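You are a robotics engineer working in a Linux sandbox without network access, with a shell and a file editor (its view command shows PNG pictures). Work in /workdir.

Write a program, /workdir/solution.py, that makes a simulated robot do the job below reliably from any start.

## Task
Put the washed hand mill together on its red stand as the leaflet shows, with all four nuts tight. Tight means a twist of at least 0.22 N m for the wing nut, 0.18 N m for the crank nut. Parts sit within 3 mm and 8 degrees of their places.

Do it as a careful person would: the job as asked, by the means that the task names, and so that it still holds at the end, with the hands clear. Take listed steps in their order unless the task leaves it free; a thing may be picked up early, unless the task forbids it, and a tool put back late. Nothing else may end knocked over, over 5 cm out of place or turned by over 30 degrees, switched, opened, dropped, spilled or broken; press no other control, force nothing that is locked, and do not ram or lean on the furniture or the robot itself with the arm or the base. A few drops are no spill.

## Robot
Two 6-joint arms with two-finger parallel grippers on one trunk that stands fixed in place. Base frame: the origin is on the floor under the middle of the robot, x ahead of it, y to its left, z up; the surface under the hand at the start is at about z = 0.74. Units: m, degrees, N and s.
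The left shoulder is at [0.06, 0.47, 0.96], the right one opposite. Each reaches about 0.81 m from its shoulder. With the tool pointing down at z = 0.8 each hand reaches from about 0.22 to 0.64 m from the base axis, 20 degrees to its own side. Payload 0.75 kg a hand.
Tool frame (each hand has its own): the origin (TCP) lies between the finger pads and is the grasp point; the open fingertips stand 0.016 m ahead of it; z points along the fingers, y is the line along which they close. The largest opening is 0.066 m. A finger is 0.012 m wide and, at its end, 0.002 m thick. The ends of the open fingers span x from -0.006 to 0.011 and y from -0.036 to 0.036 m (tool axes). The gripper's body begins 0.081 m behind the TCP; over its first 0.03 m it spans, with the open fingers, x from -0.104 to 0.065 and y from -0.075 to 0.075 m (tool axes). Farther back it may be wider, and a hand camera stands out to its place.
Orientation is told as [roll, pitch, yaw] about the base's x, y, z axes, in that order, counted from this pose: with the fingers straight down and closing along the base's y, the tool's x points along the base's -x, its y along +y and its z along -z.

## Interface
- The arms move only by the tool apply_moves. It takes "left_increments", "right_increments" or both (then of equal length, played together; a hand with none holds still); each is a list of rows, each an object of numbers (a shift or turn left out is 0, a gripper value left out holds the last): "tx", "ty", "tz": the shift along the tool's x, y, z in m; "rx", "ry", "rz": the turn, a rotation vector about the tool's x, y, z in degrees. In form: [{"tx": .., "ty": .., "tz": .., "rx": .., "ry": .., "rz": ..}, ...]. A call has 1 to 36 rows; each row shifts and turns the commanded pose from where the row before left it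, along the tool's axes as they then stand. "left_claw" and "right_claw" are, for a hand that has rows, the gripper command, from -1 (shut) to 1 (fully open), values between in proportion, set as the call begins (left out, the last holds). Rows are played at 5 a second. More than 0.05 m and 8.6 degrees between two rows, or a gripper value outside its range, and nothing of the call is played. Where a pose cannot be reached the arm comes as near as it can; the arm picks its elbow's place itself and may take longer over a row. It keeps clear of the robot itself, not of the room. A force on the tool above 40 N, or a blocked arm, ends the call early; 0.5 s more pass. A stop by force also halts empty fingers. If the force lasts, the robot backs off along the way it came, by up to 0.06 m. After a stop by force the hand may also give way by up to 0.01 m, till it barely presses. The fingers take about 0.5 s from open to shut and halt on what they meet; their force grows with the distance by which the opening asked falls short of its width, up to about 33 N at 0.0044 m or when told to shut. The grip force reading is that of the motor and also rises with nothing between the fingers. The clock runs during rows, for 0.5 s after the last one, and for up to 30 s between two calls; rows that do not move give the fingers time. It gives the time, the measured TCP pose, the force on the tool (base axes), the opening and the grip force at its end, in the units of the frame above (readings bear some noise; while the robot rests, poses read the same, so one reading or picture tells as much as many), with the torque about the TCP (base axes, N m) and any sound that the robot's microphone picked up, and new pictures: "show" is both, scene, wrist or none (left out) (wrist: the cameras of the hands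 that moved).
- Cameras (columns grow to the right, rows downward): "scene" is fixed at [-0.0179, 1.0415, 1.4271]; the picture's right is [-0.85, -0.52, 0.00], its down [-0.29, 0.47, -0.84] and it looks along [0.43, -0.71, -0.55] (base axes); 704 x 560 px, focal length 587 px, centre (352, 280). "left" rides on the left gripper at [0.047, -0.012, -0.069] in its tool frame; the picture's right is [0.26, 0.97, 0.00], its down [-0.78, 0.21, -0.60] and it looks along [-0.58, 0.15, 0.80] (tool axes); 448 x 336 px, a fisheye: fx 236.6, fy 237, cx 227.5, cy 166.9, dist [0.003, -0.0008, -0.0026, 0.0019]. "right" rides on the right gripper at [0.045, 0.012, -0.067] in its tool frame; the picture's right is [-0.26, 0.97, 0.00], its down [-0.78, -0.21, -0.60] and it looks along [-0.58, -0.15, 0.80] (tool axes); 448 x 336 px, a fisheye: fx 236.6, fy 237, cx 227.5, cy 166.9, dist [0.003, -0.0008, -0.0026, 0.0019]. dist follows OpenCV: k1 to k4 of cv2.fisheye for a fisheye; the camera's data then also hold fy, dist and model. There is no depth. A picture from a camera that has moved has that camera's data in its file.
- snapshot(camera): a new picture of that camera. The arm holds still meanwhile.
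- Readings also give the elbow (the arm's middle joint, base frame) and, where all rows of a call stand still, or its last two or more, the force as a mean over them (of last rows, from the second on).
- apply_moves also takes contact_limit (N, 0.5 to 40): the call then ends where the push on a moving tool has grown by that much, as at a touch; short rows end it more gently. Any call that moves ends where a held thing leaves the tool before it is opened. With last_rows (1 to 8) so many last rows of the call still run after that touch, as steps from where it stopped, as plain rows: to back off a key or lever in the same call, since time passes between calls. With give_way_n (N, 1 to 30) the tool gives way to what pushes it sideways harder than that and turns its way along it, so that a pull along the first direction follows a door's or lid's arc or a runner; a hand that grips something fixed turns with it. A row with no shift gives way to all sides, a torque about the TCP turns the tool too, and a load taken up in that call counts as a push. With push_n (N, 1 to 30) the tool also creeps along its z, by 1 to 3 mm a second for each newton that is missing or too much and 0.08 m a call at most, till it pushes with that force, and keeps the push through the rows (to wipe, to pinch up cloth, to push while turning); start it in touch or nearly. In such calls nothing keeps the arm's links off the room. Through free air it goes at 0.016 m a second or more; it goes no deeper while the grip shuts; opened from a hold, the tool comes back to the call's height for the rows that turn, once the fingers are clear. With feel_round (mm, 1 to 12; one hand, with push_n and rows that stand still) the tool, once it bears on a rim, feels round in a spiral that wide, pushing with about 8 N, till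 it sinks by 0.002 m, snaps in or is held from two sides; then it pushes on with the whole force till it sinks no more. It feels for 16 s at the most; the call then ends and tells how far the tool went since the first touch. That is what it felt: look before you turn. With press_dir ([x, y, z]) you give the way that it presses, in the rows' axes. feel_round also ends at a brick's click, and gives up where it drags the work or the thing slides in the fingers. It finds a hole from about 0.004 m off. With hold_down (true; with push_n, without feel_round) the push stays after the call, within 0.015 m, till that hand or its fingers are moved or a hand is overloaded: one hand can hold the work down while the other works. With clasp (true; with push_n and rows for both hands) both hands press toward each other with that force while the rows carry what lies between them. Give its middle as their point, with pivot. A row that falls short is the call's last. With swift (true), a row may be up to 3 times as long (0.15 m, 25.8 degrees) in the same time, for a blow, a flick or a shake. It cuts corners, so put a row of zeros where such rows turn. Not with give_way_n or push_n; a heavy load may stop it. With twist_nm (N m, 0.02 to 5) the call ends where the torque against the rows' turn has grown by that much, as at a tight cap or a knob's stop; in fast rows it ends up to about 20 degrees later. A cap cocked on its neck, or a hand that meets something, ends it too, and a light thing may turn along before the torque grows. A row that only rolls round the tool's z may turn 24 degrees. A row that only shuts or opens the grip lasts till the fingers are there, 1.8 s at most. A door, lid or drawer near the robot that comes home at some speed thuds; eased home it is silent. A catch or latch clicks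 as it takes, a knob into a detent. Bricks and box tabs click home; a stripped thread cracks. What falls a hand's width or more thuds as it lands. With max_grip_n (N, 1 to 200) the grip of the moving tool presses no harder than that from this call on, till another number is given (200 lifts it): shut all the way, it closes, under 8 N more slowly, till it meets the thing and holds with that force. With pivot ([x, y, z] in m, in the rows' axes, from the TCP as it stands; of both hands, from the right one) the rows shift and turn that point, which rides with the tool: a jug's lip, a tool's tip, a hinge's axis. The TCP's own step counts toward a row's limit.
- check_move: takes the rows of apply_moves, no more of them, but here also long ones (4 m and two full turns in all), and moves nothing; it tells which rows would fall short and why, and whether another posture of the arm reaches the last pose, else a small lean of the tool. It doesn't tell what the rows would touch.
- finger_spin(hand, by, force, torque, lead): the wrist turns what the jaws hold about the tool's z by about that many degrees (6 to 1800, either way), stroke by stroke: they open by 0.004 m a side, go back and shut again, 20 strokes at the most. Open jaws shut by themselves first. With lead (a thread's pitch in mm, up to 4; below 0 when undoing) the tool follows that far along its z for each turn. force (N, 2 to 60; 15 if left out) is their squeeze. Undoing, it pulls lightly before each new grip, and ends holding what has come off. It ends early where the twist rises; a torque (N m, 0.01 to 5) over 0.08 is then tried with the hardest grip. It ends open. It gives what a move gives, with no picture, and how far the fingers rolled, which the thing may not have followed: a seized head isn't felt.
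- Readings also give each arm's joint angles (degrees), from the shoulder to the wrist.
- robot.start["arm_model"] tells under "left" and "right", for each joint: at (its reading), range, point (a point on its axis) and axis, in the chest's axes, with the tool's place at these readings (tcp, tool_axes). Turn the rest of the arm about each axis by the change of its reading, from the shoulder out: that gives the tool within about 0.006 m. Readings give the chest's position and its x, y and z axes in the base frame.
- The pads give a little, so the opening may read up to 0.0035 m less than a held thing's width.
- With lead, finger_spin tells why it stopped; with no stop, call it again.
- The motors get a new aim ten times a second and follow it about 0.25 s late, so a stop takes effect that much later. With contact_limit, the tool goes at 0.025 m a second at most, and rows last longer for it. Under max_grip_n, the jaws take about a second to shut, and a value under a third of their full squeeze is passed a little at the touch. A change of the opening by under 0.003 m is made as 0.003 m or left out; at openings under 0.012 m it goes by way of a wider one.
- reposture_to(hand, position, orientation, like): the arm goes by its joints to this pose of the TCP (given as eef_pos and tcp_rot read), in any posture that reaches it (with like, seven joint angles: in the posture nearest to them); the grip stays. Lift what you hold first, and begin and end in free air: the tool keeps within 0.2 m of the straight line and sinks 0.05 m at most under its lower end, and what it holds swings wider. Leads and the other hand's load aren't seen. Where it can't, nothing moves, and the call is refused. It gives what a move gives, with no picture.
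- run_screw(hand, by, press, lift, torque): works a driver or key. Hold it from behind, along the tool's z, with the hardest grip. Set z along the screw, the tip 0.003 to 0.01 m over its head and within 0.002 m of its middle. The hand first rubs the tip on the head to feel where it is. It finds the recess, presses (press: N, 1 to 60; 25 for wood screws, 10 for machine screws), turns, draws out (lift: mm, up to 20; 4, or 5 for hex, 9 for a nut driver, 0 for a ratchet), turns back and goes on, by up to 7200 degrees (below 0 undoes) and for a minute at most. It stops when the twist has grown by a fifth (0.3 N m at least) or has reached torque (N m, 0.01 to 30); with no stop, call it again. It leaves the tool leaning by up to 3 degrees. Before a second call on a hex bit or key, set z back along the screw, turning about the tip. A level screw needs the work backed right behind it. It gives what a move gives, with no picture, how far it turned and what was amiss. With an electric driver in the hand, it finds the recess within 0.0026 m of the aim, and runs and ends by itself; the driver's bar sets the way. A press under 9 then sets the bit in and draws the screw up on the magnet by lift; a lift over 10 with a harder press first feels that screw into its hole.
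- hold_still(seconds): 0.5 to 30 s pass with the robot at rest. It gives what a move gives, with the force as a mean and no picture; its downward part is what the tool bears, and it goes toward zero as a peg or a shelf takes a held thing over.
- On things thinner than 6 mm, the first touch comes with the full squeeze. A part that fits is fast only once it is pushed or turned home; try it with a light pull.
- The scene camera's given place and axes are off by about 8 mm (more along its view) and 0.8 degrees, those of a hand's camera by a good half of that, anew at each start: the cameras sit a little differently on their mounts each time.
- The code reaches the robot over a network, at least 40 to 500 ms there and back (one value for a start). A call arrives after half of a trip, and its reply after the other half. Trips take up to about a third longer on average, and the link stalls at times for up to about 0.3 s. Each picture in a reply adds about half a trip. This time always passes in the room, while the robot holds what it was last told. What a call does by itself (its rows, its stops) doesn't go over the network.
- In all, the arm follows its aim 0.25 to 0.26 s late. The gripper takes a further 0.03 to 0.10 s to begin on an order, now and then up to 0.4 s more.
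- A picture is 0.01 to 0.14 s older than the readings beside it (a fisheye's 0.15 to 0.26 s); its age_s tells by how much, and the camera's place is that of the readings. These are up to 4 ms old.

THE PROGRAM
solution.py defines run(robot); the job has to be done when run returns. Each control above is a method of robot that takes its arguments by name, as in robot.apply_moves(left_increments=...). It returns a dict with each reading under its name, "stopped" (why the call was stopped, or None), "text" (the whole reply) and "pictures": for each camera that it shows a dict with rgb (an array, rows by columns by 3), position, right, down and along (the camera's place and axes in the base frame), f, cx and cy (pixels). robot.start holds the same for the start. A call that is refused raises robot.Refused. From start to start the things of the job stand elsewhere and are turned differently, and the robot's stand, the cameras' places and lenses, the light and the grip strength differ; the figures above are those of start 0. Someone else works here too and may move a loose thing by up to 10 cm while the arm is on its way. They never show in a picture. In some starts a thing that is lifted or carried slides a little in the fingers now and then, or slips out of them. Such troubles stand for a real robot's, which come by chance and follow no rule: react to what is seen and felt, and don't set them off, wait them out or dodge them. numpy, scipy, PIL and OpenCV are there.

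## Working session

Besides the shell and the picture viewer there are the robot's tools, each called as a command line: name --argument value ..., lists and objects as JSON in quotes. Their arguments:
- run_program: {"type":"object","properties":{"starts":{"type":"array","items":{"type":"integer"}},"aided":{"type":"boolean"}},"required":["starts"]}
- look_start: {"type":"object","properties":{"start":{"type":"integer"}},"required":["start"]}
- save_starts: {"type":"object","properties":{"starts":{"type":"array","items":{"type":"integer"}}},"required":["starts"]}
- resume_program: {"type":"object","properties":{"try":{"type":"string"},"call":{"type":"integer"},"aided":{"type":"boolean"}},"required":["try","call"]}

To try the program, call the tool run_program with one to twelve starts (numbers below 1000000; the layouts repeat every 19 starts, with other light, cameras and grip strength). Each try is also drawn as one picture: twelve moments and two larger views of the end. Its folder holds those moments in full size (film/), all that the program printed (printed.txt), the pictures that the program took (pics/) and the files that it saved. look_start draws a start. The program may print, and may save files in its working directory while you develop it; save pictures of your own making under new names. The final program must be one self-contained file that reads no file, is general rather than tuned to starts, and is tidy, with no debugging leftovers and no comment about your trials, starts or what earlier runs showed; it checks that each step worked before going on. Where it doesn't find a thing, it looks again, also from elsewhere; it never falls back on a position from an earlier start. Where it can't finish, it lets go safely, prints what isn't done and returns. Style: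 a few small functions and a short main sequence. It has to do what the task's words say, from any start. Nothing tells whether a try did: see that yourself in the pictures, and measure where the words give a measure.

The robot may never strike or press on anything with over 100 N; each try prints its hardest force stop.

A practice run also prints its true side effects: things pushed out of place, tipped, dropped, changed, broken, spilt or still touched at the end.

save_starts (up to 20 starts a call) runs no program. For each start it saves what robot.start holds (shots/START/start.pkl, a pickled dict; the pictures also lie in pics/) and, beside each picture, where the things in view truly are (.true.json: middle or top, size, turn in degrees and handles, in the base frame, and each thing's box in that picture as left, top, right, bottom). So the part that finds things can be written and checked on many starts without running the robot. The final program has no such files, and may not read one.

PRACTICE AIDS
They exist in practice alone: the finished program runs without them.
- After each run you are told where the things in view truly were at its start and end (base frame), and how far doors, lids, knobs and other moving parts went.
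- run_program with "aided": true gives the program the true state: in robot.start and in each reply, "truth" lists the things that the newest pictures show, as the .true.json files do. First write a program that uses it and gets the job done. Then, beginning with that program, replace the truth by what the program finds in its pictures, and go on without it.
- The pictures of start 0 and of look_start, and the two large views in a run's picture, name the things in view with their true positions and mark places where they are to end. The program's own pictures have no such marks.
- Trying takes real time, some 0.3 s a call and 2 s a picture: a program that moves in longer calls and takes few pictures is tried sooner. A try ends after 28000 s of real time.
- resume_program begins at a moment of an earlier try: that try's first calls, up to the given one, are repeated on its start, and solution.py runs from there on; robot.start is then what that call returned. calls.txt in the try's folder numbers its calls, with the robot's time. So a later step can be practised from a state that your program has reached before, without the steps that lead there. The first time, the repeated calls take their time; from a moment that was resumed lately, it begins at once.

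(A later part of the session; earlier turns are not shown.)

```bash
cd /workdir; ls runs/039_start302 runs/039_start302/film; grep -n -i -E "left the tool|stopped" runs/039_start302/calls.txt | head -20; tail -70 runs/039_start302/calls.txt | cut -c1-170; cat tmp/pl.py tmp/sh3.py
```

```text
runs/039_start302:
calls.txt
film
film.png
pics
printed.txt
solution.py

runs/039_start302/film:
00_0s.png
01_53s.png
02_109s.png
03_304s.png
04_472s.png
05_747s.png
06_1030s.png
07_1280s.png
08_1574s.png
09_2145s.png
10_2641s.png
11_3260s.png
1068 2953.8 s apply_moves
1069 2956.0 s apply_moves
1070 2958.1 s apply_moves
1071 2964.5 s apply_moves
1072 2966.8 s apply_moves
1073 2969.2 s apply_moves
1074 2971.5 s apply_moves
1075 2974.0 s apply_moves
1076 2977.2 s apply_moves
1077 2979.5 s apply_moves
1078 2981.8 s apply_moves
1079 2984.0 s apply_moves
1080 2988.7 s apply_moves
1081 2991.7 s apply_moves
1082 2993.8 s apply_moves
1083 2995.9 s apply_moves
1084 2998.9 s apply_moves
1085 3000.9 s apply_moves
1086 3003.3 s apply_moves
1087 3005.6 s apply_moves
1088 3008.0 s apply_moves
1089 3010.3 s apply_moves
1090 3015.8 s apply_moves
1091 3018.6 s apply_moves
1092 3021.3 s apply_moves
1093 3024.1 s apply_moves
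1094 3026.8 s apply_moves
1095 3029.9 s apply_moves
1096 3032.7 s apply_moves
1097 3035.8 s apply_moves
1098 3038.8 s apply_moves
1099 3043.3 s apply_moves
1100 3046.4 s apply_moves
1101 3048.8 s apply_moves
1102 3051.1 s apply_moves
1103 3057.7 s apply_moves
1104 3063.2 s apply_moves
1105 3068.6 s apply_moves
1106 3072.5 s apply_moves
1107 3081.3 s apply_moves
1108 3084.7 s apply_moves
1109 3090.7 s apply_moves
1110 3099.9 s apply_moves
1111 3105.1 s apply_moves
1112 3109.2 s apply_moves
1113 3119.1 s apply_moves
1114 3123.1 s apply_moves
1115 3126.4 s apply_moves
1116 3136.0 s apply_moves
1117 3140.0 s apply_moves
1118 3146.5 s apply_moves
1119 3156.0 s apply_moves
1120 3160.9 s apply_moves
1121 3164.7 s apply_moves
1122 3175.4 s apply_moves
1123 3181.6 s apply_moves
1124 3187.1 s apply_moves
1125 3196.9 s apply_moves
1126 3203.1 s apply_moves
1127 3207.0 s apply_moves
1128 3216.3 s apply_moves
1129 3221.2 s apply_moves
1130 3228.6 s apply_moves
1131 3237.7 s apply_moves
1132 3243.9 s apply_moves
1133 3247.8 s apply_moves
1134 3251.9 s apply_moves
1135 3253.3 s apply_moves
1136 3258.0 s apply_moves
1137 3259.5 s apply_moves
# pl.py RUN FROM TO [side]: pictures of an unlogged run with TCP estimates
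import sys,glob,json,numpy as np,re
run=sys.argv[1]; a,b=int(sys.argv[2]),int(sys.argv[3])
T={int(l.split()[0]):float(l.split()[1]) for l in open(f'/workdir/runs/{run}/calls.txt')}
M={'left':(np.array([0.047,-0.012,-0.069]),np.array([[0.26,0.97,0],[-0.78,0.21,-0.6],[-0.58,0.15,0.8]]).T),'right':(np.array([0.045,0.012,-0.067]),np.array([[-0.26,0.97,0],[-0.78,-0.21,-0.6],[-0.58,-0.15,0.8]]).T)}
out=[]
for f in sorted(glob.glob(f'/workdir/runs/{run}/pics/*.json'),key=lambda f:int(f.split('/')[-1].split('_')[0])):
    n,s=f.split('/')[-1][:-5].split('_'); n=int(n)
    if not a<=n<=b or s=='scene' or (len(sys.argv)>4 and s!=sys.argv[4]): continue
    d=json.load(open(f)); R=np.c_[d['right'],d['down'],d['along']]@M[s][1].T
    p=np.array(d['position'])-R@M[s][0]
    out.append('%d%s(%d,%d,%d)'%(n,s[0],*(p*1e3).round()))
print(' '.join(out))
# sh3.py RUN COLS CALLS...: sheet from pics/
import sys,glob,cv2,numpy as np
run,cols=sys.argv[1],int(sys.argv[2]); ims=[]
for n in sys.argv[3:]:
    f=[g for g in glob.glob(f'/workdir/runs/{run}/pics/{int(n):03d}_*.png')][0]
    im=cv2.imread(f); cv2.putText(im,n,(5,20),0,0.7,(0,255,255),2); ims.append(im)
while len(ims)%cols: ims.append(ims[0]*0)
cv2.imwrite('/workdir/tmp/sheet.jpg',np.vstack([np.hstack(ims[i:i+cols]) for i in range(0,len(ims),cols)]))
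```

View /workdir/runs/039_start302/film.png

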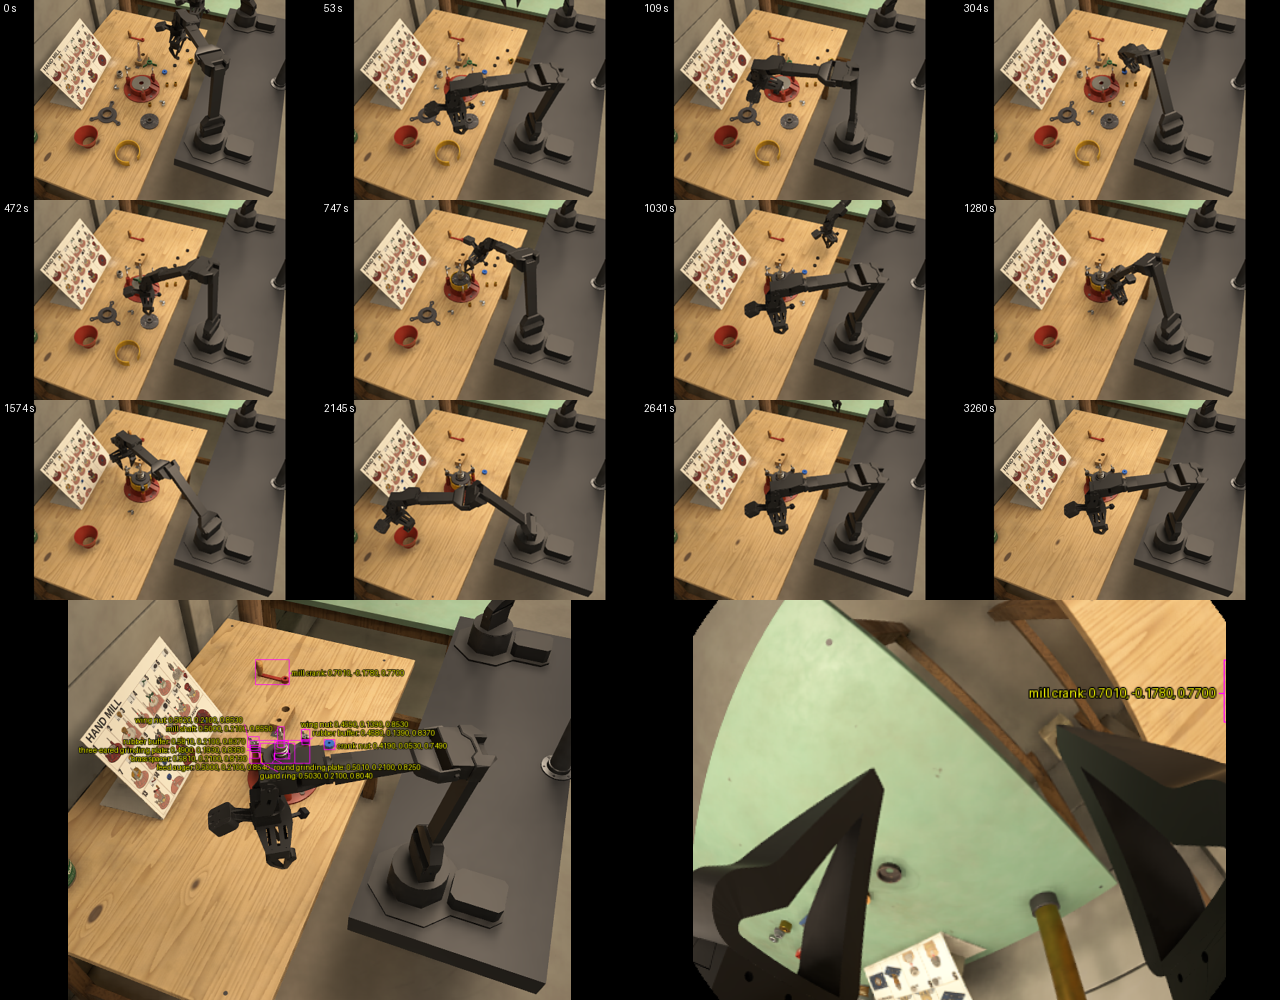

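```bash
cd /workdir && ls runs/039_start302/pics | tail -2; ls runs/039_start302/pics | wc -l; awk '$2>2100 && $2<2660' runs/039_start302/calls.txt | sed -n '1p;$p'; python3 tmp/pl.py 039_start302 200 400 left | fold -w 220
```

```text
999_left.json
999_left.png
1020
847 2101.4 s apply_moves
1006 2658.4 s apply_moves
203l(527,241,916) 204l(441,189,902) 205l(379,396,852) 207l(390,473,833) 209l(374,420,785) 214l(375,419,767) 216l(374,419,794) 221l(491,209,969) 225l(490,209,945) 232l(525,237,929) 233l(444,191,915) 234l(615,148,827) 235l
(640,210,836) 237l(650,166,808) 242l(652,167,786) 244l(653,167,832) 247l(495,212,988) 251l(497,211,966) 258l(479,175,946) 259l(494,249,932) 260l(405,616,886) 261l(471,590,858) 263l(427,664,805) 267l(426,664,788) 273l(411
,621,885) 274l(472,591,858) 276l(426,664,806) 280l(426,664,788) 282l(427,664,817) 288l(499,262,855) 294l(535,247,923) 295l(445,190,909) 296l(536,244,925) 298l(447,190,912) 301l(534,243,924) 302l(444,189,910) 303l(537,243
,926) 304l(447,189,912) 308l(535,244,924) 309l(444,188,910) 310l(372,133,833) 311l(371,158,833) 313l(368,137,800) 318l(369,138,773) 320l(369,138,802) 324l(581,204,891) 328l(583,206,891) 337l(583,208,894) 338l(575,246,886
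) 339l(331,114,834) 340l(326,96,828) 343l(323,115,799) 348l(325,117,772) 350l(325,117,801) 353l(455,278,886) 359l(458,267,889) 360l(480,312,885) 361l(416,307,829) 362l(408,285,824) 365l(408,306,794) 370l(410,307,771) 372
l(410,308,800) 375l(456,134,887) 381l(459,132,891) 382l(452,139,892) 384l(596,452,871) 385l(596,371,842) 387l(591,443,786) 391l(592,444,768) 395l(591,443,796)
```

```bash
cd /workdir && cat src/i_bench.py
```

```text
# ---------------------------------------------------------------- looking, taking and putting down

SEARCH_ORDER = ('hopper', 'eared plate', 'round plate', 'guard', 'crank', 'sweeper', 'crank nut', 'block', 'bush',
                'spacer', 'auger', 'wing nut', 'buffer')
COUNTS = {'spacer': 3, 'buffer': 3, 'wing nut': 3}
HEAVY, HEAVY_REACH = ('round plate', 'eared plate'), 0.615
AS_TAKEN, IN_FINGERS = spread(1, 0.5, 0.3, 0.3, 0.2, 3), spread(0.3, 0.1, 0.2, 0.1, 0.3, 0.3)
AS_MEASURED, AS_SLIPPED = spread(1, 1, 0.1, 0.1, 0.1, 1), spread(0.7, 0.2, 0.5, 0.3, 2, 0.5)


def posture(arm, bearing, reach, height, out=0, side=0, roll=0):
    """Joint angles for a hand held over the table; degrees count toward the arm's own side."""
    return unchain(turn(bearing * DEG * arm.outward) @ shift(reach, 0, height - arm.shoulder[2, 3])
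                   @ turn(side * DEG * arm.outward, 0) @ turn(np.pi - out * DEG, 1) @ turn(roll * DEG * arm.outward))


def parking(arm):
    return posture(arm, 30, 0.3, 1.05)


def riding_points(arm, *gaps):
    """Points on the hand, at these openings or its present one, and on what it holds."""
    points = hand_points(*gaps or [arm.gap])
    if arm.load:
        skin = arm.load.shape.skin
        points = np.vstack([points, carry(inv(arm.hold), skin[::len(skin) // 700])])
    return points


class Bench:
    """The two arms and all that is known about the table. `mill` lists the stand and what is already on it,
    `keep_off` holds the heights of obstacles that have no model, `table` marks the table top and `ground` the
    part of it where the parts were laid out."""

    def __init__(self, robot):
        self.arms = [Arm(robot, 'right'), Arm(robot, 'left')]
        self.things, self.mill, self.table, self.ground = [], [], None, None
        self.keep_off = np.zeros(CELLS, np.float32)

    def others(self, *things):
        return [other for other in self.things if other not in things]

    def near(self, thing):
        return [other for other in self.others(thing)
                if norm(other.centre - thing.centre) < other.shape.radius + thing.shape.radius + 0.1]

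    def terrain(self, *without):
        return Terrain(self.others(*without), self.keep_off)

    def above(self, arm, pose, least, points, room=4 * MM):
        """The lowest pose, at least so far straight over this one, that leaves room for the riding points."""
        poses = np.array([shift(z=rise) @ pose for rise in np.arange(0, 0.24, 3 * MM)])
        poses = poses[:max(np.cumprod(arm.reachable(arm.joints(poses))).sum(), 1)]
        clear = self.terrain(arm.load).arm_room(arm, np.nan_to_num(arm.joints(poses)), points) > room
        clear[:int(least / (3 * MM))], clear[-1] = False, True
        return poses[clear.argmax()]

    def withdraw(self, arm, least):
        """Lifts a hand straight up until it is free to move on."""
        points = riding_points(arm) if arm.load else riding_points(arm, arm.gap, OPENING)
        pose = self.above(arm, arm.tool(), least, points, (11 if arm.load else 7) * MM)
        for _ in range(3):
            if arm.tool()[2, 3] < pose[2, 3] - 3.5 * MM:
                arm.glide(pose, 6 * MM if arm.load else 10 * MM)

    def move(self, arm, q, gap=None, **options):
        """Takes an arm, and what it holds, over everything to a posture. An empty hand sets its opening."""
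        if not arm.reachable(q):
            raise Blocked(f'the {arm.side} arm cannot reach that far')
        path = route(arm, q, self.terrain(arm.load), riding_points(arm, gap or arm.gap))
        pace = 40 if not arm.load else 6 if arm.load.name in HEAVY else 20
        arm.follow(path, pace * MM, claw=gap and claw(gap), **{'rest': 2, **options})

    def travel(self, arm, pose, gap=None, **options):
        """The same to a pose of the tool, once the other arm is out of the way."""
        for other in self.arms:
            if other is not arm and abs(other.q - parking(other)).max() > 6 * DEG:
                self.move(other, parking(other))
        self.move(arm, arm.joints(pose), gap, **options)

    def view_from(self, arm, pose):
        self.travel(arm, pose, OPENING, rest=3, show='wrist')
        return View(arm)

    def peek(self, point, radius, count):
        """Takes pictures of a place from several sides."""
        arm = min(self.arms, key=lambda arm: norm(arm.shoulder[:3, 3] - point))
        poses = np.array([shift(*point) @ turn(side) @ turn(np.pi - tilt, 1) @ turn(roll - side)
                          @ shift(-8 * MM, 0, -away) for away in 50 * MM + np.array([1.2, 2, 3, 4.5]) * radius
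                          for side in arm.bearing(point) + np.arange(-90, 181, 45) * DEG
                          for tilt in np.array([4, 18, 32, 46, 58]) * DEG for roll in np.arange(0, 360, 45) * DEG])
        costs = strain(arm.joints(poses)) + slant(poses) ** 2 + 8 * norm(poses[:, :3, 3] - point, axis=1)
        poses, costs = poses[np.isfinite(costs)], costs[np.isfinite(costs)]
        if not len(poses):
            return []
        room = self.terrain().arm_room(arm, arm.joints(poses), hand_points(0, OPENING / 2, OPENING)[::2])
        costs[room < 15 * MM] = np.inf
        sights, views = unit((poses @ arm.mount)[:, :3, 3] - point), []
        for _ in range(count + 3):
            if len(views) == count or not np.isfinite(costs).any():
                break
            k = np.argmin(costs + 0.15 * abs(arm.joints(poses) - arm.q).max(1))
            with suppress(Blocked):
                views.append(self.view_from(arm, poses[k]))
            costs = costs + 4 * np.clip(1 - norm(sights - sights[k], axis=1) / 0.7, 0, 1)
        return views

    def close_up(self, name, point, count=2):
        return self.peek(point, np.clip(SHAPES[name].radius, 20 * MM, 60 * MM), count)

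    def survey(self):
        """Takes pictures of the whole table."""
        views = []
        for arm, bearings in zip(self.arms, ((8, -10, -27, -44, -61), (35, 12, -11, -34, -57))):
            for stop in ([(a, 0.33, 0.97, -12, 0, 0) for a in bearings]
                         + [(a, 0.53, 0.98, 12, 0, 155) for a in bearings[::-1]]
                         + [(a - 12, 0.42, 0.98, 8, 15, 80) for a in bearings[:3]]
                         + [(bearings[3], 0.5, 0.98, 20, 10, 60), (bearings[4] + 8, 0.5, 0.98, 20, -10, -60)]
                         + [(a + 8, 0.38, 1.02, 0, -18, -90) for a in bearings[3:0:-1]]):
                with suppress(Blocked):
                    views.append(self.view_from(arm, arm.tool(posture(arm, *stop))))
        return views

    def area(self):
        return (X > 0.22) & (X < 0.8) & (clearance(self.keep_off == 0) > 16 * MM)

    def explore(self):
        """Calibrates the arms, then finds the stand, the leaflet and the parts."""
        for _ in range(3):
            views = self.survey()
            calibrate(self.arms, views)
            search = Search(views, self.area())
            self.mill = [stand for _, stand in search.find('stand', 1, [])]
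            if self.mill:
                break
        else:
            raise Missing('the stand is nowhere to be seen')
        self.things, parts = list(self.mill), []
        for name in SEARCH_ORDER:
            if name == 'crank':
                self.keep_off = leaflet_heights(views, self.things)
                search.area = self.area()
            found = search.find(name, COUNTS.get(name, 1), self.things)
            if name == 'bush' and not (found and found[0][0] > SURE):
                found = search.find(name, 1, self.things, fallen=True)
            shaft = [(merit, Thing('shaft', thing.pose @ shift(z=4 * MM))) for merit, thing in found if name == 'block']
            parts = best_apart(parts + found + shaft)
            self.things = self.mill + [thing for _, thing in parts]
        self.ground = hull(height_map(self.things))
        self.table = hull(self.ground | table_top(views))

    def search(self, name, known, spot=None):
        """Finds a thing that is not among the known ones: round a spot if one is given, then all over the table."""
        for reach in [0.3] * (spot is not None) + [None, None]:
            area, found = (clearance(self.table) > 10 * MM) & (self.keep_off < 40 * MM), []
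            if reach:
                area &= np.hypot(X - spot[0], Y - spot[1]) < reach
            views = self.peek(np.r_[spot[:2], TABLE + 20 * MM], 0.08, 5) if reach else self.survey()
            for _ in range(5 if reach else 10) if views else []:
                point = sighting(views, name, known, self.keep_off, area)
                close = self.close_up(name, point, 3) or nearest_views(views, point) or views[:3]
                found = best_apart([*found, tumbled(name, close, point, known, self.keep_off)])
                if found[0][0] > SURE - 0.05:
                    break
                views, area = views + close[1:], area & (np.hypot(X - point[0], Y - point[1]) > 22 * MM)
            if found and found[0][0] > LIKELY + 0.03:
                return found[0][1]
        raise Missing(f'the {name} is nowhere to be seen')

    def loose(self, name):
        """A part of this name that is not yet on the mill."""
        if not any(thing.name == name for thing in self.others(*self.mill)):
            self.things.append(self.search(name, self.things))
        return next(thing for thing in self.others(*self.mill) if thing.name == name)

    def measure(self, thing):
        """Fixes the pose of a loose thing from close by, and tells whether it is there."""
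        views, others, pose = self.close_up(thing.name, thing.centre), self.near(thing), thing.pose
        if thing.name in ('round plate', 'auger', 'shaft', 'guard'):
            adjust(thing, views, spread(2, 2, 1, 0.1, 0.1, 5), others)
            best_turn(thing, views, others, range(0, PERIODS[thing.name], 6))
        merit = weigh(thing, views, others, height_map(others))
        if LIKELY < merit < SURE - 0.08:
            better, fallen = tumbled(thing.name, views, thing.centre, others, self.keep_off)
            thing.pose = fallen.pose if better > merit + 0.08 else thing.pose
        thing.pose = thing.pose if merit > LIKELY else pose
        return merit > LIKELY

    def holder(self, thing):
        return next((arm for arm in self.arms if arm.load is thing), None)

    def locate(self, thing):
        """Measures a loose thing, wherever it has got to."""
        if self.holder(thing):
            self.see_load(self.holder(thing))
        elif not self.measure(thing):
            thing.pose = self.search(thing.name, self.others(thing), thing.centre).pose
            if not self.measure(thing):
                raise Trouble(f'the {thing.name} cannot be made out')

    def see_load(self, arm, leeway=IN_FINGERS):
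        """Looks how the load lies in the fingers: as before, unless it fits much better as having slid or swung."""
        view, thing = arm.look(), arm.load
        if not arm.holds(arm.grip):
            raise Trouble(f'the {thing.name} has slipped from the fingers')
        tool = arm.tool(view.q)
        thing.pose = before = tool @ inv(arm.grasp)
        pinch, others, trials = tool @ arm.grip.pinch, self.near(thing), []
        move, support = fit([thing], [view], pinch, leeway, others)
        arm.hold = inv(move @ before) @ tool
        drops = [0] if leeway is AS_TAKEN else range(0, 37 if thing.name == 'shaft' else 7, 3)
        for drop, swing in itertools.product(drops, range(-15, 16, 5)):
            slip = shift(z=-drop * MM) @ pinch @ turn(swing * DEG, 1) @ inv(pinch)
            move, better = fit([Thing(thing.name, slip @ before)], [view], pinch, AS_SLIPPED, others)
            trials.append((support + 0.12 - better, inv(move @ slip @ before) @ tool))
        cost, slipped = min(trials, key=cheapest)
        if cost < 0:
            arm.hold = arm.grasp = slipped
        thing.pose = tool @ inv(arm.hold)
        return view

    def see_mill(self, views, point, others, drift=0.5):
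        """Corrects the place of the whole mill, as it appears from where these pictures were taken."""
        leeway = spread(drift, drift, drift / 5, 0.003, 0.003, 0.05)
        move, _ = fit(self.mill, views, shift(*point), leeway, others, 4)
        for thing in self.mill:
            thing.pose = move @ thing.pose
        return move

    def take(self, thing, plan):
        """Pinches a thing as planned, and lifts it. A heavy one far out is first drawn in to where the arm bears it."""
        if self.holder(thing):
            return
        arm, grip, pose = plan.arm, plan.grip, thing.pose @ plan.hold
        tips, skin = carry(pose, TIP * UP), thing.skin
        rise = skin[norm((skin - tips)[:, :2], axis=1) < 35 * MM, 2].max() - tips[2]
        self.travel(arm, self.above(arm, pose, rise + 12 * MM, hand_points(plan.gap)), plan.gap)
        move, support = fit([thing], [arm.look()], shift(*thing.centre), AS_MEASURED, self.near(thing))
        if support < 0.25:
            raise Trouble(f'the {thing.name} is not where it was')
        thing.pose = move @ thing.pose
        pose = thing.pose @ plan.hold
        arm.settle(self.above(arm, pose, rise + 7 * MM, hand_points(plan.gap), -np.inf), 1.5 * MM, 3 * MM)
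        arm.glide(shift(z=1.5 * MM) @ pose)
        arm.settle(pose, 1.4 * MM, 1.1 * MM)
        if not arm.shut(grip):
            raise Trouble(f'the fingers have missed the {thing.name}')
        centring = carry(inv(arm.tool()) @ pose, grip.pinch[:3, 3])[1] * arm.tool()[:3, 1] * (1, 1, 0)
        arm.load, arm.grip, arm.source, arm.doubt = thing, grip, thing.pose, 2.0
        arm.hold = arm.grasp = inv(shift(*-centring) @ thing.pose) @ arm.tool()
        self.see_load(arm, AS_TAKEN)
        arm.grasp = arm.hold
        out = (thing.centre - arm.shoulder[:3, 3]) * (1, 1, 0)
        if thing.name in HEAVY and norm(out) > HEAVY_REACH + 10 * MM:
            arm.glide(shift(*(HEAVY_REACH * unit(out) - out + 12 * MM * UP)) @ arm.tool(), free=False)
        self.withdraw(arm, 30 * MM)
        self.see_load(arm)
        self.withdraw(arm, 0)

    def let_go(self, arm, rest, rise):
        """Opens the hand, counts on the load to come to rest at a pose, and leaves it."""
        arm.open(arm.grip.release)
        arm.load.pose, arm.load, arm.doubt = rest, None, 2.0
        self.withdraw(arm, rise)

    def set_down(self, arm, goal, rest):
        """Carries the load to a goal, and lets it go there."""
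        self.travel(arm, self.above(arm, goal @ arm.hold, 25 * MM, riding_points(arm)))
        self.see_load(arm)
        arm.glide(shift(z=4 * MM) @ goal @ arm.hold)
        arm.glide(shift(z=-1.5 * MM) @ goal @ arm.hold, free=False)
        self.let_go(arm, rest, 30 * MM)

    def landing(self, arm):
        """The pose of the load if it came straight down on what is under it."""
        pose = arm.tool() @ inv(arm.hold)
        skin = carry(pose, arm.load.shape.skin)
        return shift(z=min((TABLE + height_map(self.others(arm.load))[cells(skin)] - skin[:, 2]).max(), 0)) @ pose

    def recover(self):
        """Gets the hands clear after a trouble. They keep what they still hold."""
        for arm in self.arms:
            with suppress(Trouble):
                if arm.load and not arm.shut(arm.grip):
                    arm.load.pose, arm.load = self.landing(arm), None
                if abs(arm.q - parking(arm)).max() > 6 * DEG:
                    if not arm.load:
                        arm.open(arm.gap + 12 * MM)
                    self.withdraw(arm, 20 * MM)

    def empty_hands(self, keep=None):
        """Takes what the hands still hold back to where it came from, or else lowers it onto what is under it."""
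        for arm in [arm for arm in self.arms if arm.load is not keep]:
            if arm.load:
                with self.attempt():
                    self.set_down(arm, arm.source, arm.source)
            if arm.load:
                with suppress(Trouble):
                    arm.glide(self.landing(arm) @ arm.hold, free=False)
                self.let_go(arm, arm.tool() @ inv(arm.hold), 30 * MM)

    @contextmanager
    def attempt(self):
        """Goes on after a trouble, with the hands clear."""
        try:
            yield
        except Trouble as trouble:
            print(f'Starting over, as {trouble}.')
            self.recover()

    def park(self):
        for arm in self.arms:
            self.move(arm, parking(arm))
```

```bash
cd /workdir && python3 tmp/pl.py 039_start302 845 1000 left | fold -w 220
```

```text
846l(455,135,881) 852l(453,141,934) 853l(432,129,927) 857l(454,133,875) 863l(455,133,876) 868l(455,133,876) 873l(455,132,876) 881l(456,134,875) 886l(456,134,876) 891l(456,134,876) 898l(455,135,871) 903l(456,134,871) 908l
(455,135,872) 913l(455,134,871) 918l(456,135,871) 927l(453,124,931) 928l(444,125,927) 929l(602,632,900) 931l(557,660,892) 933l(593,565,834) 938l(595,570,810) 940l(595,570,838) 945l(509,351,901) 946l(526,424,891) 947l(509
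,364,910) 948l(534,327,900) 949l(411,305,859) 951l(529,477,864) 952l(458,462,870) 953l(519,373,894) 954l(539,344,885) 955l(439,318,912) 956l(497,356,908) 957l(511,438,890) 959l(516,358,862) 964l(494,350,906) 965l(513,427
,893) 968l(527,358,864) 975l(503,355,908) 976l(509,426,894) 977l(492,364,910) 978l(517,328,899) 979l(421,317,883) 981l(514,475,865) 982l(442,463,869) 983l(454,364,893) 984l(474,334,885) 985l(393,327,871) 986l(454,343,908
) 987l(472,424,889) 989l(390,321,862) 996l(462,342,907) 997l(473,411,895) 998l(452,352,911) 999l(474,314,900) 1000l(378,309,883)
```

```bash
cd /workdir && cat src/h_plan.py; grep -n -i -B1 -A8 "hopper" src/e_models.py | head -70
```

```text
# ---------------------------------------------------------------- planning

TRUNK = np.maximum(0.125 * (X < 0.187), ((X < 0.17) & (abs(Y) < 0.2))
                   * (0.23 + np.sqrt(np.maximum(0.17 ** 2 - X ** 2 - Y ** 2, 0)))).astype(np.float32)
BODY = Shape(box(-20, 20, 75, -100, -81), slab([(38, -74), (55, -61), (68, -79), (51, -96), (20, -96), (20, -84)], 24),
             box(-12, 12, 74, -100, -66), box(-104, -20, 24, -145, -95), box(-40, 38, 40, -200, -85), step=11 * MM).skin
FINGER_TIP = SHAPES['finger'].skin[SHAPES['finger'].skin[:, 2] > -8 * MM]
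FINGER_ROOT = SHAPES['finger'].skin[SHAPES['finger'].skin[:, 2] <= -8 * MM][::5]
FOREARM_SKIN = Shape(box(-24, 24, 34, -90, 24), box(-34, 34, 34, -240, -90), step=14 * MM).skin
Plan = namedtuple('Plan', 'cost arm grip hold gap goal', defaults=[np.inf] + 5 * [None])


def both(points, gap):
    """Points of one finger, on both fingers at this opening."""
    points = points + (0, gap / 2, 0)
    return np.vstack([points, points * (1, -1, 1)])


def hand_points(*gaps):
    return np.vstack([BODY[::2], *(both(np.vstack([FINGER_ROOT[::3], FINGER_TIP[::10]]), gap) for gap in gaps)])


def spots(poses, points):
    """Where the points lie at each of many poses."""
    poses = poses.astype(np.float32)
    return points.astype(np.float32) @ poses[:, :3, :3].swapaxes(1, 2) + poses[:, None, :3, 3]


class Terrain:
    """The heights of what stands on the table, widened by several margins."""
    MARGINS = {0: 0.0, 1: 1.5 * MM, 2: 3.5 * MM, 4: 6.5 * MM, 7: 12 * MM, 11: 20 * MM}

    def __init__(self, things, keep_off):
        heights = np.max([height_map(things), keep_off, TRUNK], 0)
        heights = np.where(heights > 0, heights + TABLE, 0).astype(np.float32)
        self.layers = [(cv2.dilate(heights, disc(radius)), margin) for radius, margin in self.MARGINS.items()]

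    def room(self, points):
        """For each set of points, its distance from the things, up to 25 mm."""
        over, room = np.ravel_multi_index(cells(points), CELLS), np.full(len(points), 25 * MM)
        for layer, margin in self.layers:
            room = np.minimum(room, np.maximum((points[..., 2] - layer.take(over)).min(1), margin))
        return room

    def arm_room(self, arm, q, points):
        """The same for the forearm and for points that ride with the tool, with the table counted in."""
        rooms = []
        for some in np.array_split(q, len(q) // 200 + 1):
            tools = arm.tool(some)
            forearms = tools @ shift(z=-HAND) @ turn(-some[:, 5]) @ turn(-some[:, 4], 1)
            places = np.hstack([spots(tools, points), spots(forearms, FOREARM_SKIN)])
            rooms.append(np.minimum(self.room(places), places[..., 2].min(1) - TABLE))
        return np.concatenate(rooms)


def strain(q):
    """How awkward postures are: near a joint's limit, or stretched; infinite where they cannot be taken."""
    margin = np.minimum(q - LIMITS[0], LIMITS[1] - q) / DEG
    cost = (np.clip(1 - margin / (10, 10, 30, 25, 20, 25), 0, 1) ** 2).sum(-1) * 2 + (q[..., 5] / np.pi) ** 2 * 0.2
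    return np.where(margin.min(-1) > 0.8, cost, np.inf)


def slant(tools):
    """The angle between the fingers and straight down."""
    return np.arccos(np.clip(-tools[..., 2, 2], -1, 1))


def risk(arm, start, end, terrain, points):
    """The cost of a move, for the points that ride with the tool: very high where they would strike something, high
    where they come near it, and higher for a load that would fall far, onto other things or hardly within reach."""
    ends = spots(arm.tool(np.linspace(start, end, 5)), points[::20])
    way = np.linspace(start, end, int(norm(np.diff(ends, axis=0), axis=2).max() * 4 / (12 * MM)) + 2)
    room, places = terrain.arm_room(arm, way, points), arm.tool(way)[:, :3, 3]
    fall = ends[..., 2].min(1).mean() - TABLE + 0.1 * np.mean(terrain.layers[-1][0][cells(places)] > 0)
    fall *= 1 + np.mean(norm((places - arm.shoulder[:3, 3])[:, :2], axis=1) > 0.6)
    cost = norm(places[-1] - places[0]) * (1 + 60 * fall * bool(arm.load)) + (np.clip(1 - room / 0.02, 0, 1) ** 2).sum()
    return cost, room < 3 * MM


def ways_up(arm, q, terrain, points):
    """Postures over this one, drawn back where they would be out of reach, with the costs of getting there."""
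    tool, ways = arm.tool(q), [(0.0, q)]
    back = -unit((tool[:3, 3] - arm.shoulder[:3, 3]) * (1, 1, 0))
    for rise in np.arange(0.04, min(0.34, 1.15 - tool[2, 3]), 0.04):
        above = arm.joints(np.array([shift(*(rise * UP + b * back)) @ tool for b in np.arange(0, rise + 0.01, 0.02)]))
        for way in above[arm.reachable(above)][:1]:
            cost, tight = risk(arm, q, way, terrain, points)
            ways.append((cost + 100 * tight[tight.argmin():].sum(), way))
    return ways


def waypoints(arm, goal, terrain, points):
    """For each stage of the way to a goal: free postures at several heights, on the way and beside it."""
    way = (arm.tool(goal) - arm.tool())[:3, 3]
    aside = unit(np.cross(UP, way))
    for q in np.linspace(arm.q, goal, int(norm(way[:2]) / 0.07) + 2)[1:-1]:
        lowest = carry(arm.tool(q), points)[:, 2].min() - TABLE
        stage = arm.joints(np.array([shift(*(side * MM * aside + (height * MM - lowest) * UP)) @ arm.tool(q)
                                     for side in range(-105, 106, 35) for height in (22, 45, 75, 110, 150, 215)]))
        stage = stage[np.isfinite(strain(stage)) & (abs(stage[:, 5] - q[5]) < 1)]
        stage = stage[terrain.arm_room(arm, stage, points) > 10 * MM] if len(stage) else stage
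        if len(stage):
            yield [(0.0, q) for q in stage]


def route(arm, goal, terrain, points):
    """Postures that lead to a goal clear of everything. A load is carried low, and round what stands in the way."""
    paths = [(cost, [arm.q, q]) for cost, q in ways_up(arm, arm.q, terrain, points)]
    for stage in [*(waypoints(arm, goal, terrain, points) if arm.load else []), ways_up(arm, goal, terrain, points)]:
        longer, heads = [], arm.tool(np.array([path[-1] for _, path in paths]))[:, :3, 3]
        for extra, q in stage:
            best, bounds = (np.inf, []), norm(heads - arm.tool(q)[:3, 3], axis=1) + [cost for cost, _ in paths]
            for k in itertools.takewhile(lambda k: bounds[k] < best[0], np.argsort(bounds)):
                cost, tight = risk(arm, paths[k][1][-1], q, terrain, points)
                best = min(best, (paths[k][0] + cost + 100 * tight.sum(), paths[k][1] + [q]), key=cheapest)
            longer.append((best[0] + extra, best[1]))
        paths = longer
    cost, path = min(paths, key=cheapest)
    if cost > 100:
        raise Blocked('there is no free way for the arm')
    return [q for last, q in zip(path, [*path[1:], goal]) if abs(q - last).max() > 1e-6]


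class Grip:
    """A way to pinch a part, in millimetres and degrees in its own frame: at which height, how wide it is there, how
    far the fingertips reach past that point and from which sides. A wall is pinched at a `radius` and has a `slope`;
    a blade is pinched so far `along`; a knob stands `aside`. `middle` is the point across the fingers that meets the
    part. `tilts` bounds the hand's tilt against the part's axis; below zero the camera comes round to see the part's
    lower end. A grip in which the part may swing has a `cost`."""

    def __init__(self, z, width, past=5, sides=range(0, 360, 5), radius=0, slope=0, along=0, aside=0, middle=2.5,
                 squeeze=200, tilts=(-176, 176), cost=0):
        self.width, self.sides = width * MM, np.radians(sides)
        self.squeeze, self.tilts, self.cost = squeeze, tilts, cost
        self.origin, self.point = shift(aside * MM), shift(along * MM, radius * MM, z * MM) @ turn(-slope * DEG, 0)
        self.pinch = shift(middle * MM, 0, TIP - past * MM)
        self.release = np.clip(self.width + 6 * MM, 14 * MM, OPENING)
        self.rolls = (0, np.pi) if radius or slope or along else (0,)

    def tools(self, limit, fine):
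        """The tool's poses in the part's frame, tilted up to a limit. A tilted fingertip is drawn back a little."""
        tilts = np.arange(max(self.tilts[0], -limit), min(self.tilts[1], limit) + 1, 2 if fine else 8) * DEG
        back = np.reshape([shift(z=-min(2.5 * abs(np.sin(2 * tilt)), 1.5) * MM) for tilt in tilts], (-1, 4, 4))
        sides = turn(self.sides if fine or len(self.sides) < 13 else self.sides[::3])[:, None]
        return np.concatenate([self.origin @ sides @ self.point @ turn(np.pi + tilts, 1) @ turn(roll)
                               @ inv(self.pinch) @ back for roll in self.rolls]).reshape(-1, 4, 4)


def either_way(side, leeway):
    return [side + half + angle for half in (0, 180) for angle in np.linspace(-leeway, leeway, 5)]


FLATS, CORNERS = range(0, 360, 60), range(30, 390, 60)
GRIPS = {
    'bush': [Grip(24.5, 34)],
    'shaft': [Grip(122, 16, 8, FLATS, tilts=(-24, 16)), Grip(88, 16, 7, FLATS, tilts=(-56, -32)),
              Grip(88, 17, 7, CORNERS, tilts=(-56, -32))],
    'sweeper': [Grip(18, 32, 5, CORNERS)],
    'round plate': [Grip(13.5, 31.2)],
    'auger': [Grip(31, 34, 8, tilts=(-56, -16))],
    'guard': [Grip(36, 4, 4.5, [*range(-20, 50, 5), *range(135, 205, 5)], 56),
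              Grip(36, 4, 4.5, range(205, 340, 5), 56, cost=1.2)],
    'spacer': [Grip(18, 18, 8)],
    'eared plate': [Grip(13.5, 58)],
    'buffer': [Grip(5.5, 22, 4, squeeze=8)],
    'wing nut': [Grip(6.5, 17.5, 4.5, (0, 180), middle=0.7)],
    'hopper': [Grip(62, 3, 7, radius=51.3, slope=21.6)],
    'crank': [Grip(10.2, 26, 4, either_way(90, 15), tilts=(-32, 32))],
    'crank nut': [Grip(12.5, 31.4, middle=0.7)],
}
# These serve only to move a part about on the table.
SPARE_GRIPS = {
    'bush': [Grip(10, 23.4), Grip(14, 28, 3, [0], slope=90)],
    'shaft': [Grip(80, 16.5, 6, range(0, 360, 30), tilts=(-144, -32))],
    'sweeper': [Grip(21, 32, 2.5), *(Grip(6, 4, 6, (30, 150, 270), along=at, tilts=(104, 256)) for at in (28, 42))],
    'round plate': [Grip(3.5, 39, 4, FLATS, 28.5, tilts=(104, 256))],
    'eared plate': [Grip(3.5, 26, 4, (90, 210, 330), 37, tilts=(104, 256))],
    'auger': [Grip(31, 34, 8), Grip(20, 34, 6), Grip(20, 40, 0, [0], slope=90)],
    'spacer': [Grip(21, 18, 3), Grip(13, 26, 2, [0], slope=90)],
    'buffer': [Grip(4.5, 9, 2, [0], slope=90, squeeze=8)],
    'wing nut': [Grip(18, 38.6, 5, (90, 270)), Grip(6, 12, 4, [0], slope=90)],
    'crank': [Grip(37, 25, 6, either_way(90, 35), aside=89.5),
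              Grip(10.2, 26, 4, either_way(90, 40), tilts=(-56, 56), cost=2),
              Grip(7.5, 26, 5, either_way(0, 30), cost=3), Grip(37, 25, 6, aside=89.5, cost=4)],
    'crank nut': [Grip(14.5, 31.4, 3), Grip(9, 18, 3, [0], slope=90)],
}
LIFT, MOST_SLANT = 40 * MM, 70 * DEG


def reach_costs(arm, tools, rise):
    """How awkward it is to come straight down to these poses from so far above."""
    cost = np.maximum(strain(arm.joints(tools)), 0.8 * strain(arm.joints(shift(z=rise) @ tools)))
    return np.where(slant(tools) < MOST_SLANT, cost + (slant(tools) / (35 * DEG)) ** 2, np.inf)


def ease(arm, points, reach=np.inf):
    """How awkward it is for an arm to pinch something at these points, which it bears only within a reach."""
    tools = np.array([turn(arm.bearing(points.T)) @ turn(np.pi - tilt, 1) for tilt in np.arange(0, 57, 7) * DEG])
    tools[..., :3, 3] = points
    return reach_costs(arm, tools, LIFT).min(0) + 9 * (norm((points - arm.shoulder[:3, 3])[:, :2], axis=1) > reach)


def crowding(arm, tools, gap, terrain, tip_terrain):
    """How tight it is for the hand at these poses; infinite where it would strike something."""
    tips = spots(tools, both(FINGER_TIP, gap))
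    tip_room = np.where(tips[..., 2].min(1) > TABLE - 0.5 * MM, tip_terrain.room(tips), 0)
    room = terrain.arm_room(arm, arm.joints(tools), np.vstack([BODY, both(FINGER_ROOT, gap)]))
    cost = np.clip(1 - tip_room / (6 * MM), 0, 1) ** 2 + 1.5 * np.clip(1 - room / (12 * MM), 0, 1) ** 2
    return np.where((tip_room > 0.5 * MM) & (room > 1.2 * MM), cost + 4 * (room < 2.5 * MM), np.inf)


def pickups(arms, thing, grips, others, keep_off):
    """The ways to take a thing: for each arm and grip a plan of arrays, without a goal."""
    terrains = Terrain([*others, thing], keep_off), Terrain(others, keep_off)
    for fine in (False, True):
        ways = []
        for arm, (rank, grip) in itertools.product(arms, enumerate(grips)):
            holds = grip.tools(360 if lean(thing.pose) > 30 * DEG else 56, fine)
            askew = np.arcsin(np.clip(abs((thing.pose @ holds)[:, 2, 1]), 0, 1)) * (thing.name != 'hopper')
            costs = reach_costs(arm, thing.pose @ holds, LIFT) + np.where(askew < 30 * DEG, 3 * askew ** 2, np.inf)
            holds, costs = holds[np.isfinite(costs)], costs[np.isfinite(costs)] + 0.3 * rank + grip.cost
            if len(holds):
                gaps = np.minimum(grip.width + np.array([18, 12, 7]) * MM, OPENING)
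                tight = np.array([crowding(arm, thing.pose @ holds, gap, *terrains) + 0.3 * k
                                  for k, gap in enumerate(gaps)])
                ways.append(Plan(costs + tight.min(0), arm, grip, holds, gaps[tight.argmin(0)]))
        if least_cost(ways) < 2.5:
            break
    return ways


def least_cost(ways):
    return min((way.cost.min() for way in ways), default=np.inf)


def best_plan(ways, goals, goal_costs, rise, terrain):
    """The cheapest pair of a way to take a thing and a goal to let it go at."""
    best = Plan()
    for costs, arm, grip, holds, gaps, _ in ways:
        some = np.flatnonzero(np.isfinite(costs))
        some = some[::len(some) * len(goals) // 4000000 + 1]
        slants = np.arccos(np.clip(-holds[some, :3, 2] @ goals[:, 2, :3].T, -1, 1))
        pairs = np.argwhere((slants < MOST_SLANT) & np.isfinite(goal_costs))
        rough = costs[some[pairs[:, 0]]] + goal_costs[pairs[:, 1]] + (slants[tuple(pairs.T)] / (35 * DEG)) ** 2
        pairs = pairs[np.argsort(rough)[:min((rough < best.cost).sum(), 200000)]]
        pairs[:, 0] = some[pairs[:, 0]]
        bounds = np.concatenate([reach_costs(arm, goals[goal] @ holds[hold], rise) + costs[hold] + goal_costs[goal]
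                                 for hold, goal in np.array_split(pairs.T, 20, 1)])
        order = np.argsort(bounds)[:np.isfinite(bounds).sum()]
        for batch in np.array_split(order, len(order) // 150 + 1)[:100]:
            if not len(batch) or bounds[batch[0]] > best.cost:
                break
            hold, goal = pairs[batch].T
            total = bounds[batch] + crowding(arm, goals[goal] @ holds[hold], grip.release, terrain, terrain)
            k = total.argmin()
            best = min(best, Plan(total[k], arm, grip, holds[hold[k]], gaps[hold[k]], goals[goal[k]]), key=cheapest)
    return best
36-                      *around(slab(WING, 2), 0, 180), step=1.5 * MM),
37:    'hopper': Shape(lathe((30, 0), (33, 0), (33, 12), (56, 70), (53, 70), (30, 12), count=48)),
38-    'crank': Shape(lathe((5.8, 0, 6), (13, 0), (13, 13.5), (5.8, 13.5, 6)), box(11, 96, 6.7, 0, 5.5),
39-                   lathe((0, 5.5), (6, 5.5), (12.7, 37), (8, 58), (0, 60), at=(89.5, 0), count=24)),
40-    'crank nut': Shape(lathe((4.1, 0), (10.6, 0), (10.6, 5.8), (15.3, 5.8), (15.3, 18), (4.1, 18))),
41-}
42-RED, BRASS, IRON, STEEL = (0.7, 0.0, -0.8), (0.14, 0.65, -0.6), (-0.14, -0.3, -0.5), (-0.14, -0.28, -0.1)
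43:COLOURS = {'stand': RED, 'block': STEEL, 'shaft': STEEL, 'hopper': RED, 'eared plate': IRON, 'round plate': IRON,
44-           'guard': BRASS, 'crank': RED, 'sweeper': (-0.5, 0.1, -0.6), 'crank nut': (-0.6, -0.8, -0.3),
45-           'auger': STEEL, 'bush': BRASS, 'spacer': BRASS, 'buffer': (-0.06, -0.17, -1.1), 'wing nut': STEEL}
46-PERIODS = {'stand': 360, 'block': 360, 'shaft': 60, 'eared plate': 120, 'round plate': 60, 'guard': 360,
47-           'crank': 360, 'sweeper': 120, 'auger': 60, 'wing nut': 180}
48-
49-
50-def fingers(tool, gap):
51-    return [Thing('finger', tool @ shift(y=gap / 2)), Thing('thumb', tool @ shift(y=-gap / 2))]
```

```bash
cd /workdir && python3 tmp/sh3.py 039_start302 4 938 940 945 946 951 952 956 957 959 964 968 975 986 987 989 996; python3 tmp/pl.py 039_start302 1000 1075 left | fold -w 220
```

```text
1000l(378,309,883) 1001l(479,462,863) 1003l(388,471,838) 1004l(472,385,894) 1005l(485,444,874) 1006l(444,432,879) 1007l(477,364,908) 1008l(506,357,901) 1010l(505,350,864) 1015l(480,347,906) 1016l(492,421,894) 1017l(474,3
61,910) 1018l(497,324,899) 1019l(400,316,883) 1021l(496,472,863) 1022l(424,460,868) 1023l(398,356,886) 1024l(374,288,859) 1025l(447,346,924) 1026l(409,345,909) 1027l(434,422,887) 1029l(361,330,865) 1034l(362,328,830) 103
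6l(363,327,858) 1042l(451,299,1024) 1043l(436,249,1004) 1044l(493,391,887) 1045l(485,255,959) 1046l(357,274,861) 1047l(424,423,867) 1048l(508,431,848) 1049l(545,369,877) 1050l(571,341,869) 1051l(507,454,844) 1052l(315,47
6,875) 1053l(304,412,851) 1054l(366,491,853) 1055l(425,548,868) 1056l(403,625,848) 1057l(484,569,847) 1058l(615,375,874) 1059l(586,423,854) 1060l(627,427,855) 1061l(549,361,871) 1062l(541,300,929) 1063l(383,242,841)
```

View /workdir/tmp/sheet.jpg

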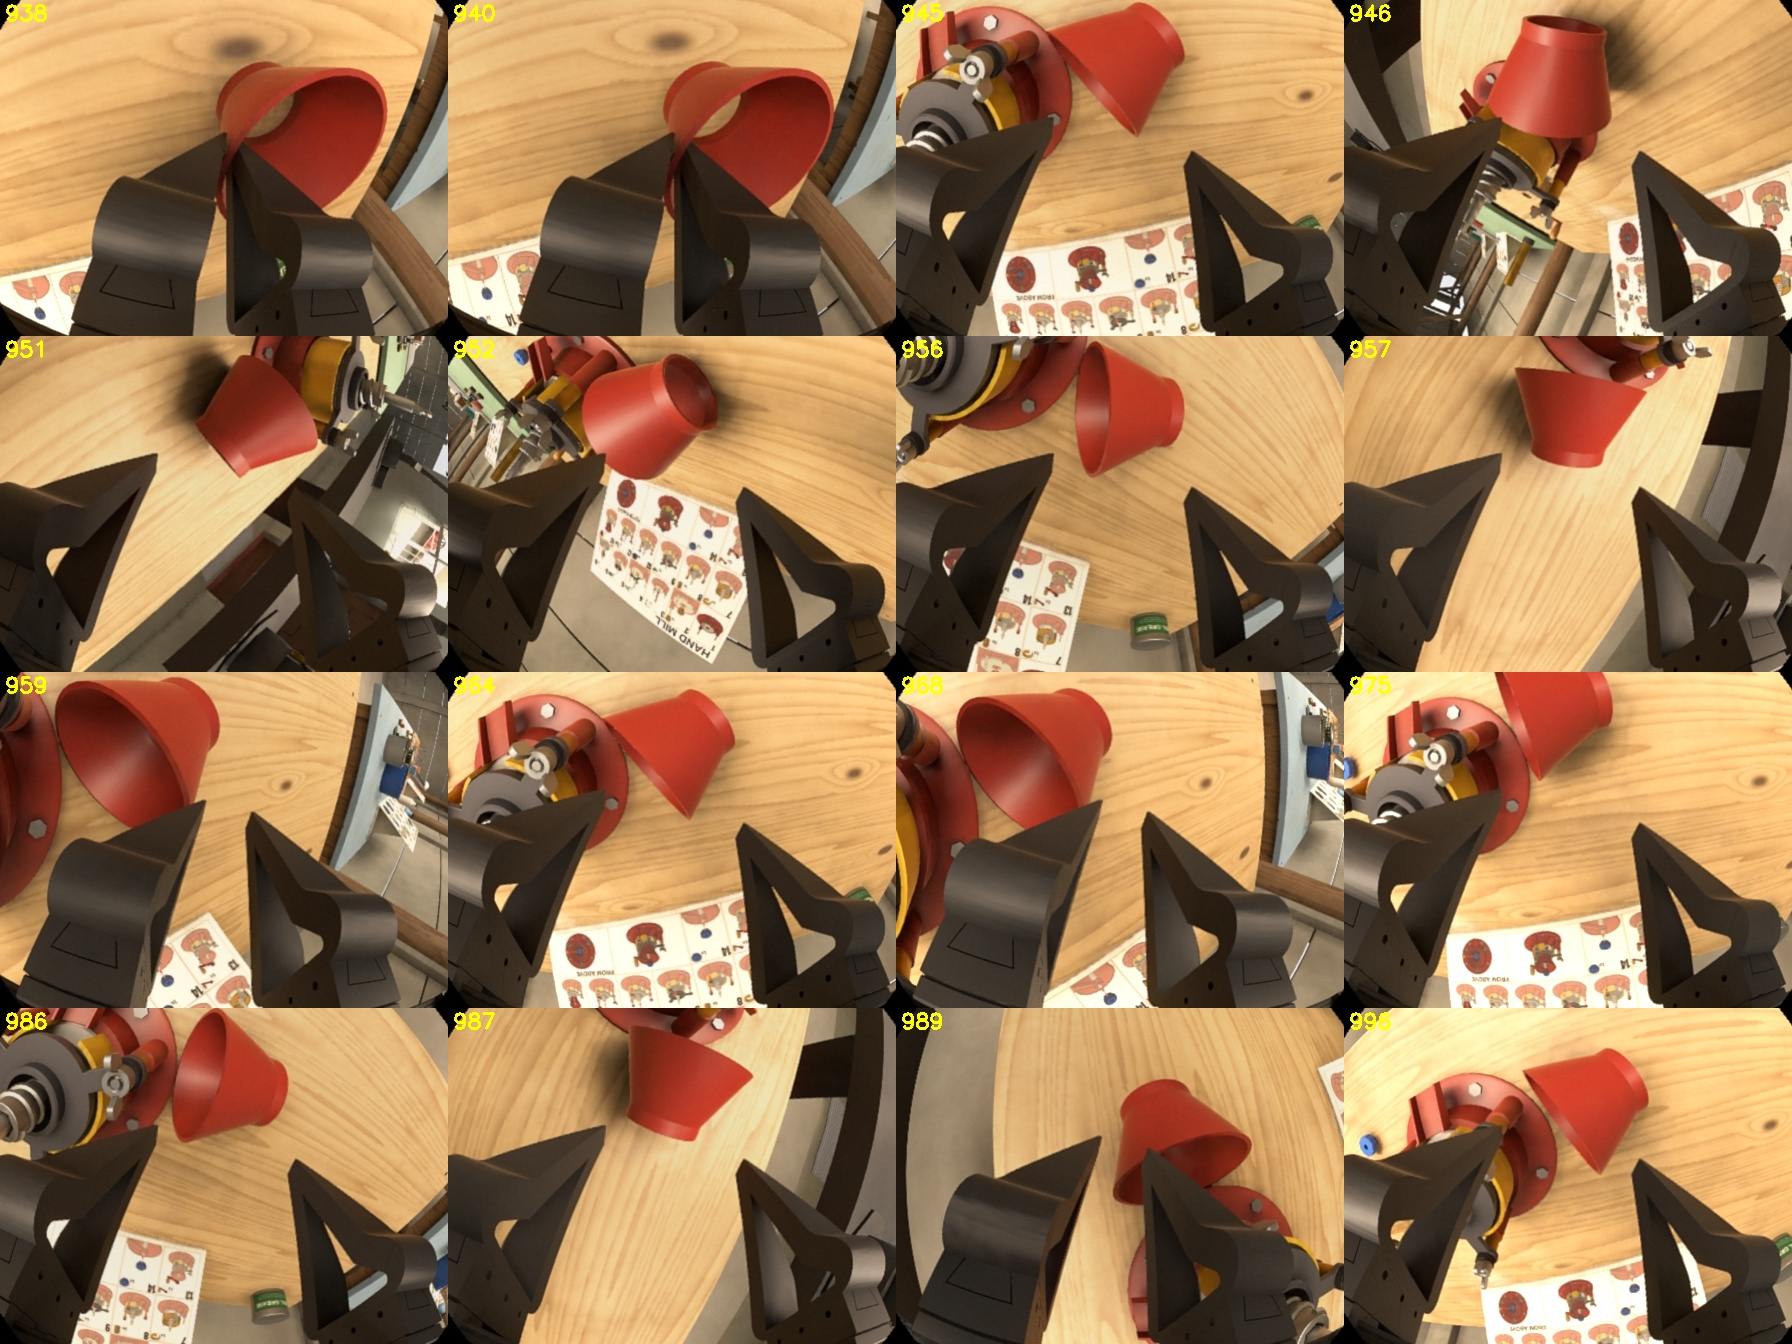

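```bash
cd /workdir && python3 tmp/sh3.py 039_start302 4 1010 1026 1027 1029 1034 1036 1042 1043; sed -n '1029,1043p' runs/039_start302/calls.txt | tr '\n' ';'; sed -n '938,945p' runs/039_start302/calls.txt | tr '\n' ';'
```

```text
1029 2722.6 s apply_moves;1030 2725.6 s apply_moves;1031 2730.1 s apply_moves;1032 2733.2 s apply_moves;1033 2735.6 s apply_moves;1034 2737.9 s apply_moves;1035 2744.7 s apply_moves;1036 2750.2 s apply_moves;1037 2755.7 s apply_moves;1038 2759.7 s apply_moves;1039 2768.9 s apply_moves;1040 2772.3 s apply_moves;1041 2778.2 s apply_moves;1042 2788.7 s apply_moves;1043 2792.8 s apply_moves;938 2390.0 s apply_moves;939 2394.2 s apply_moves;940 2400.5 s apply_moves;941 2406.8 s apply_moves;942 2412.0 s apply_moves;943 2417.7 s apply_moves;944 2418.5 s apply_moves;945 2420.0 s apply_moves;
```

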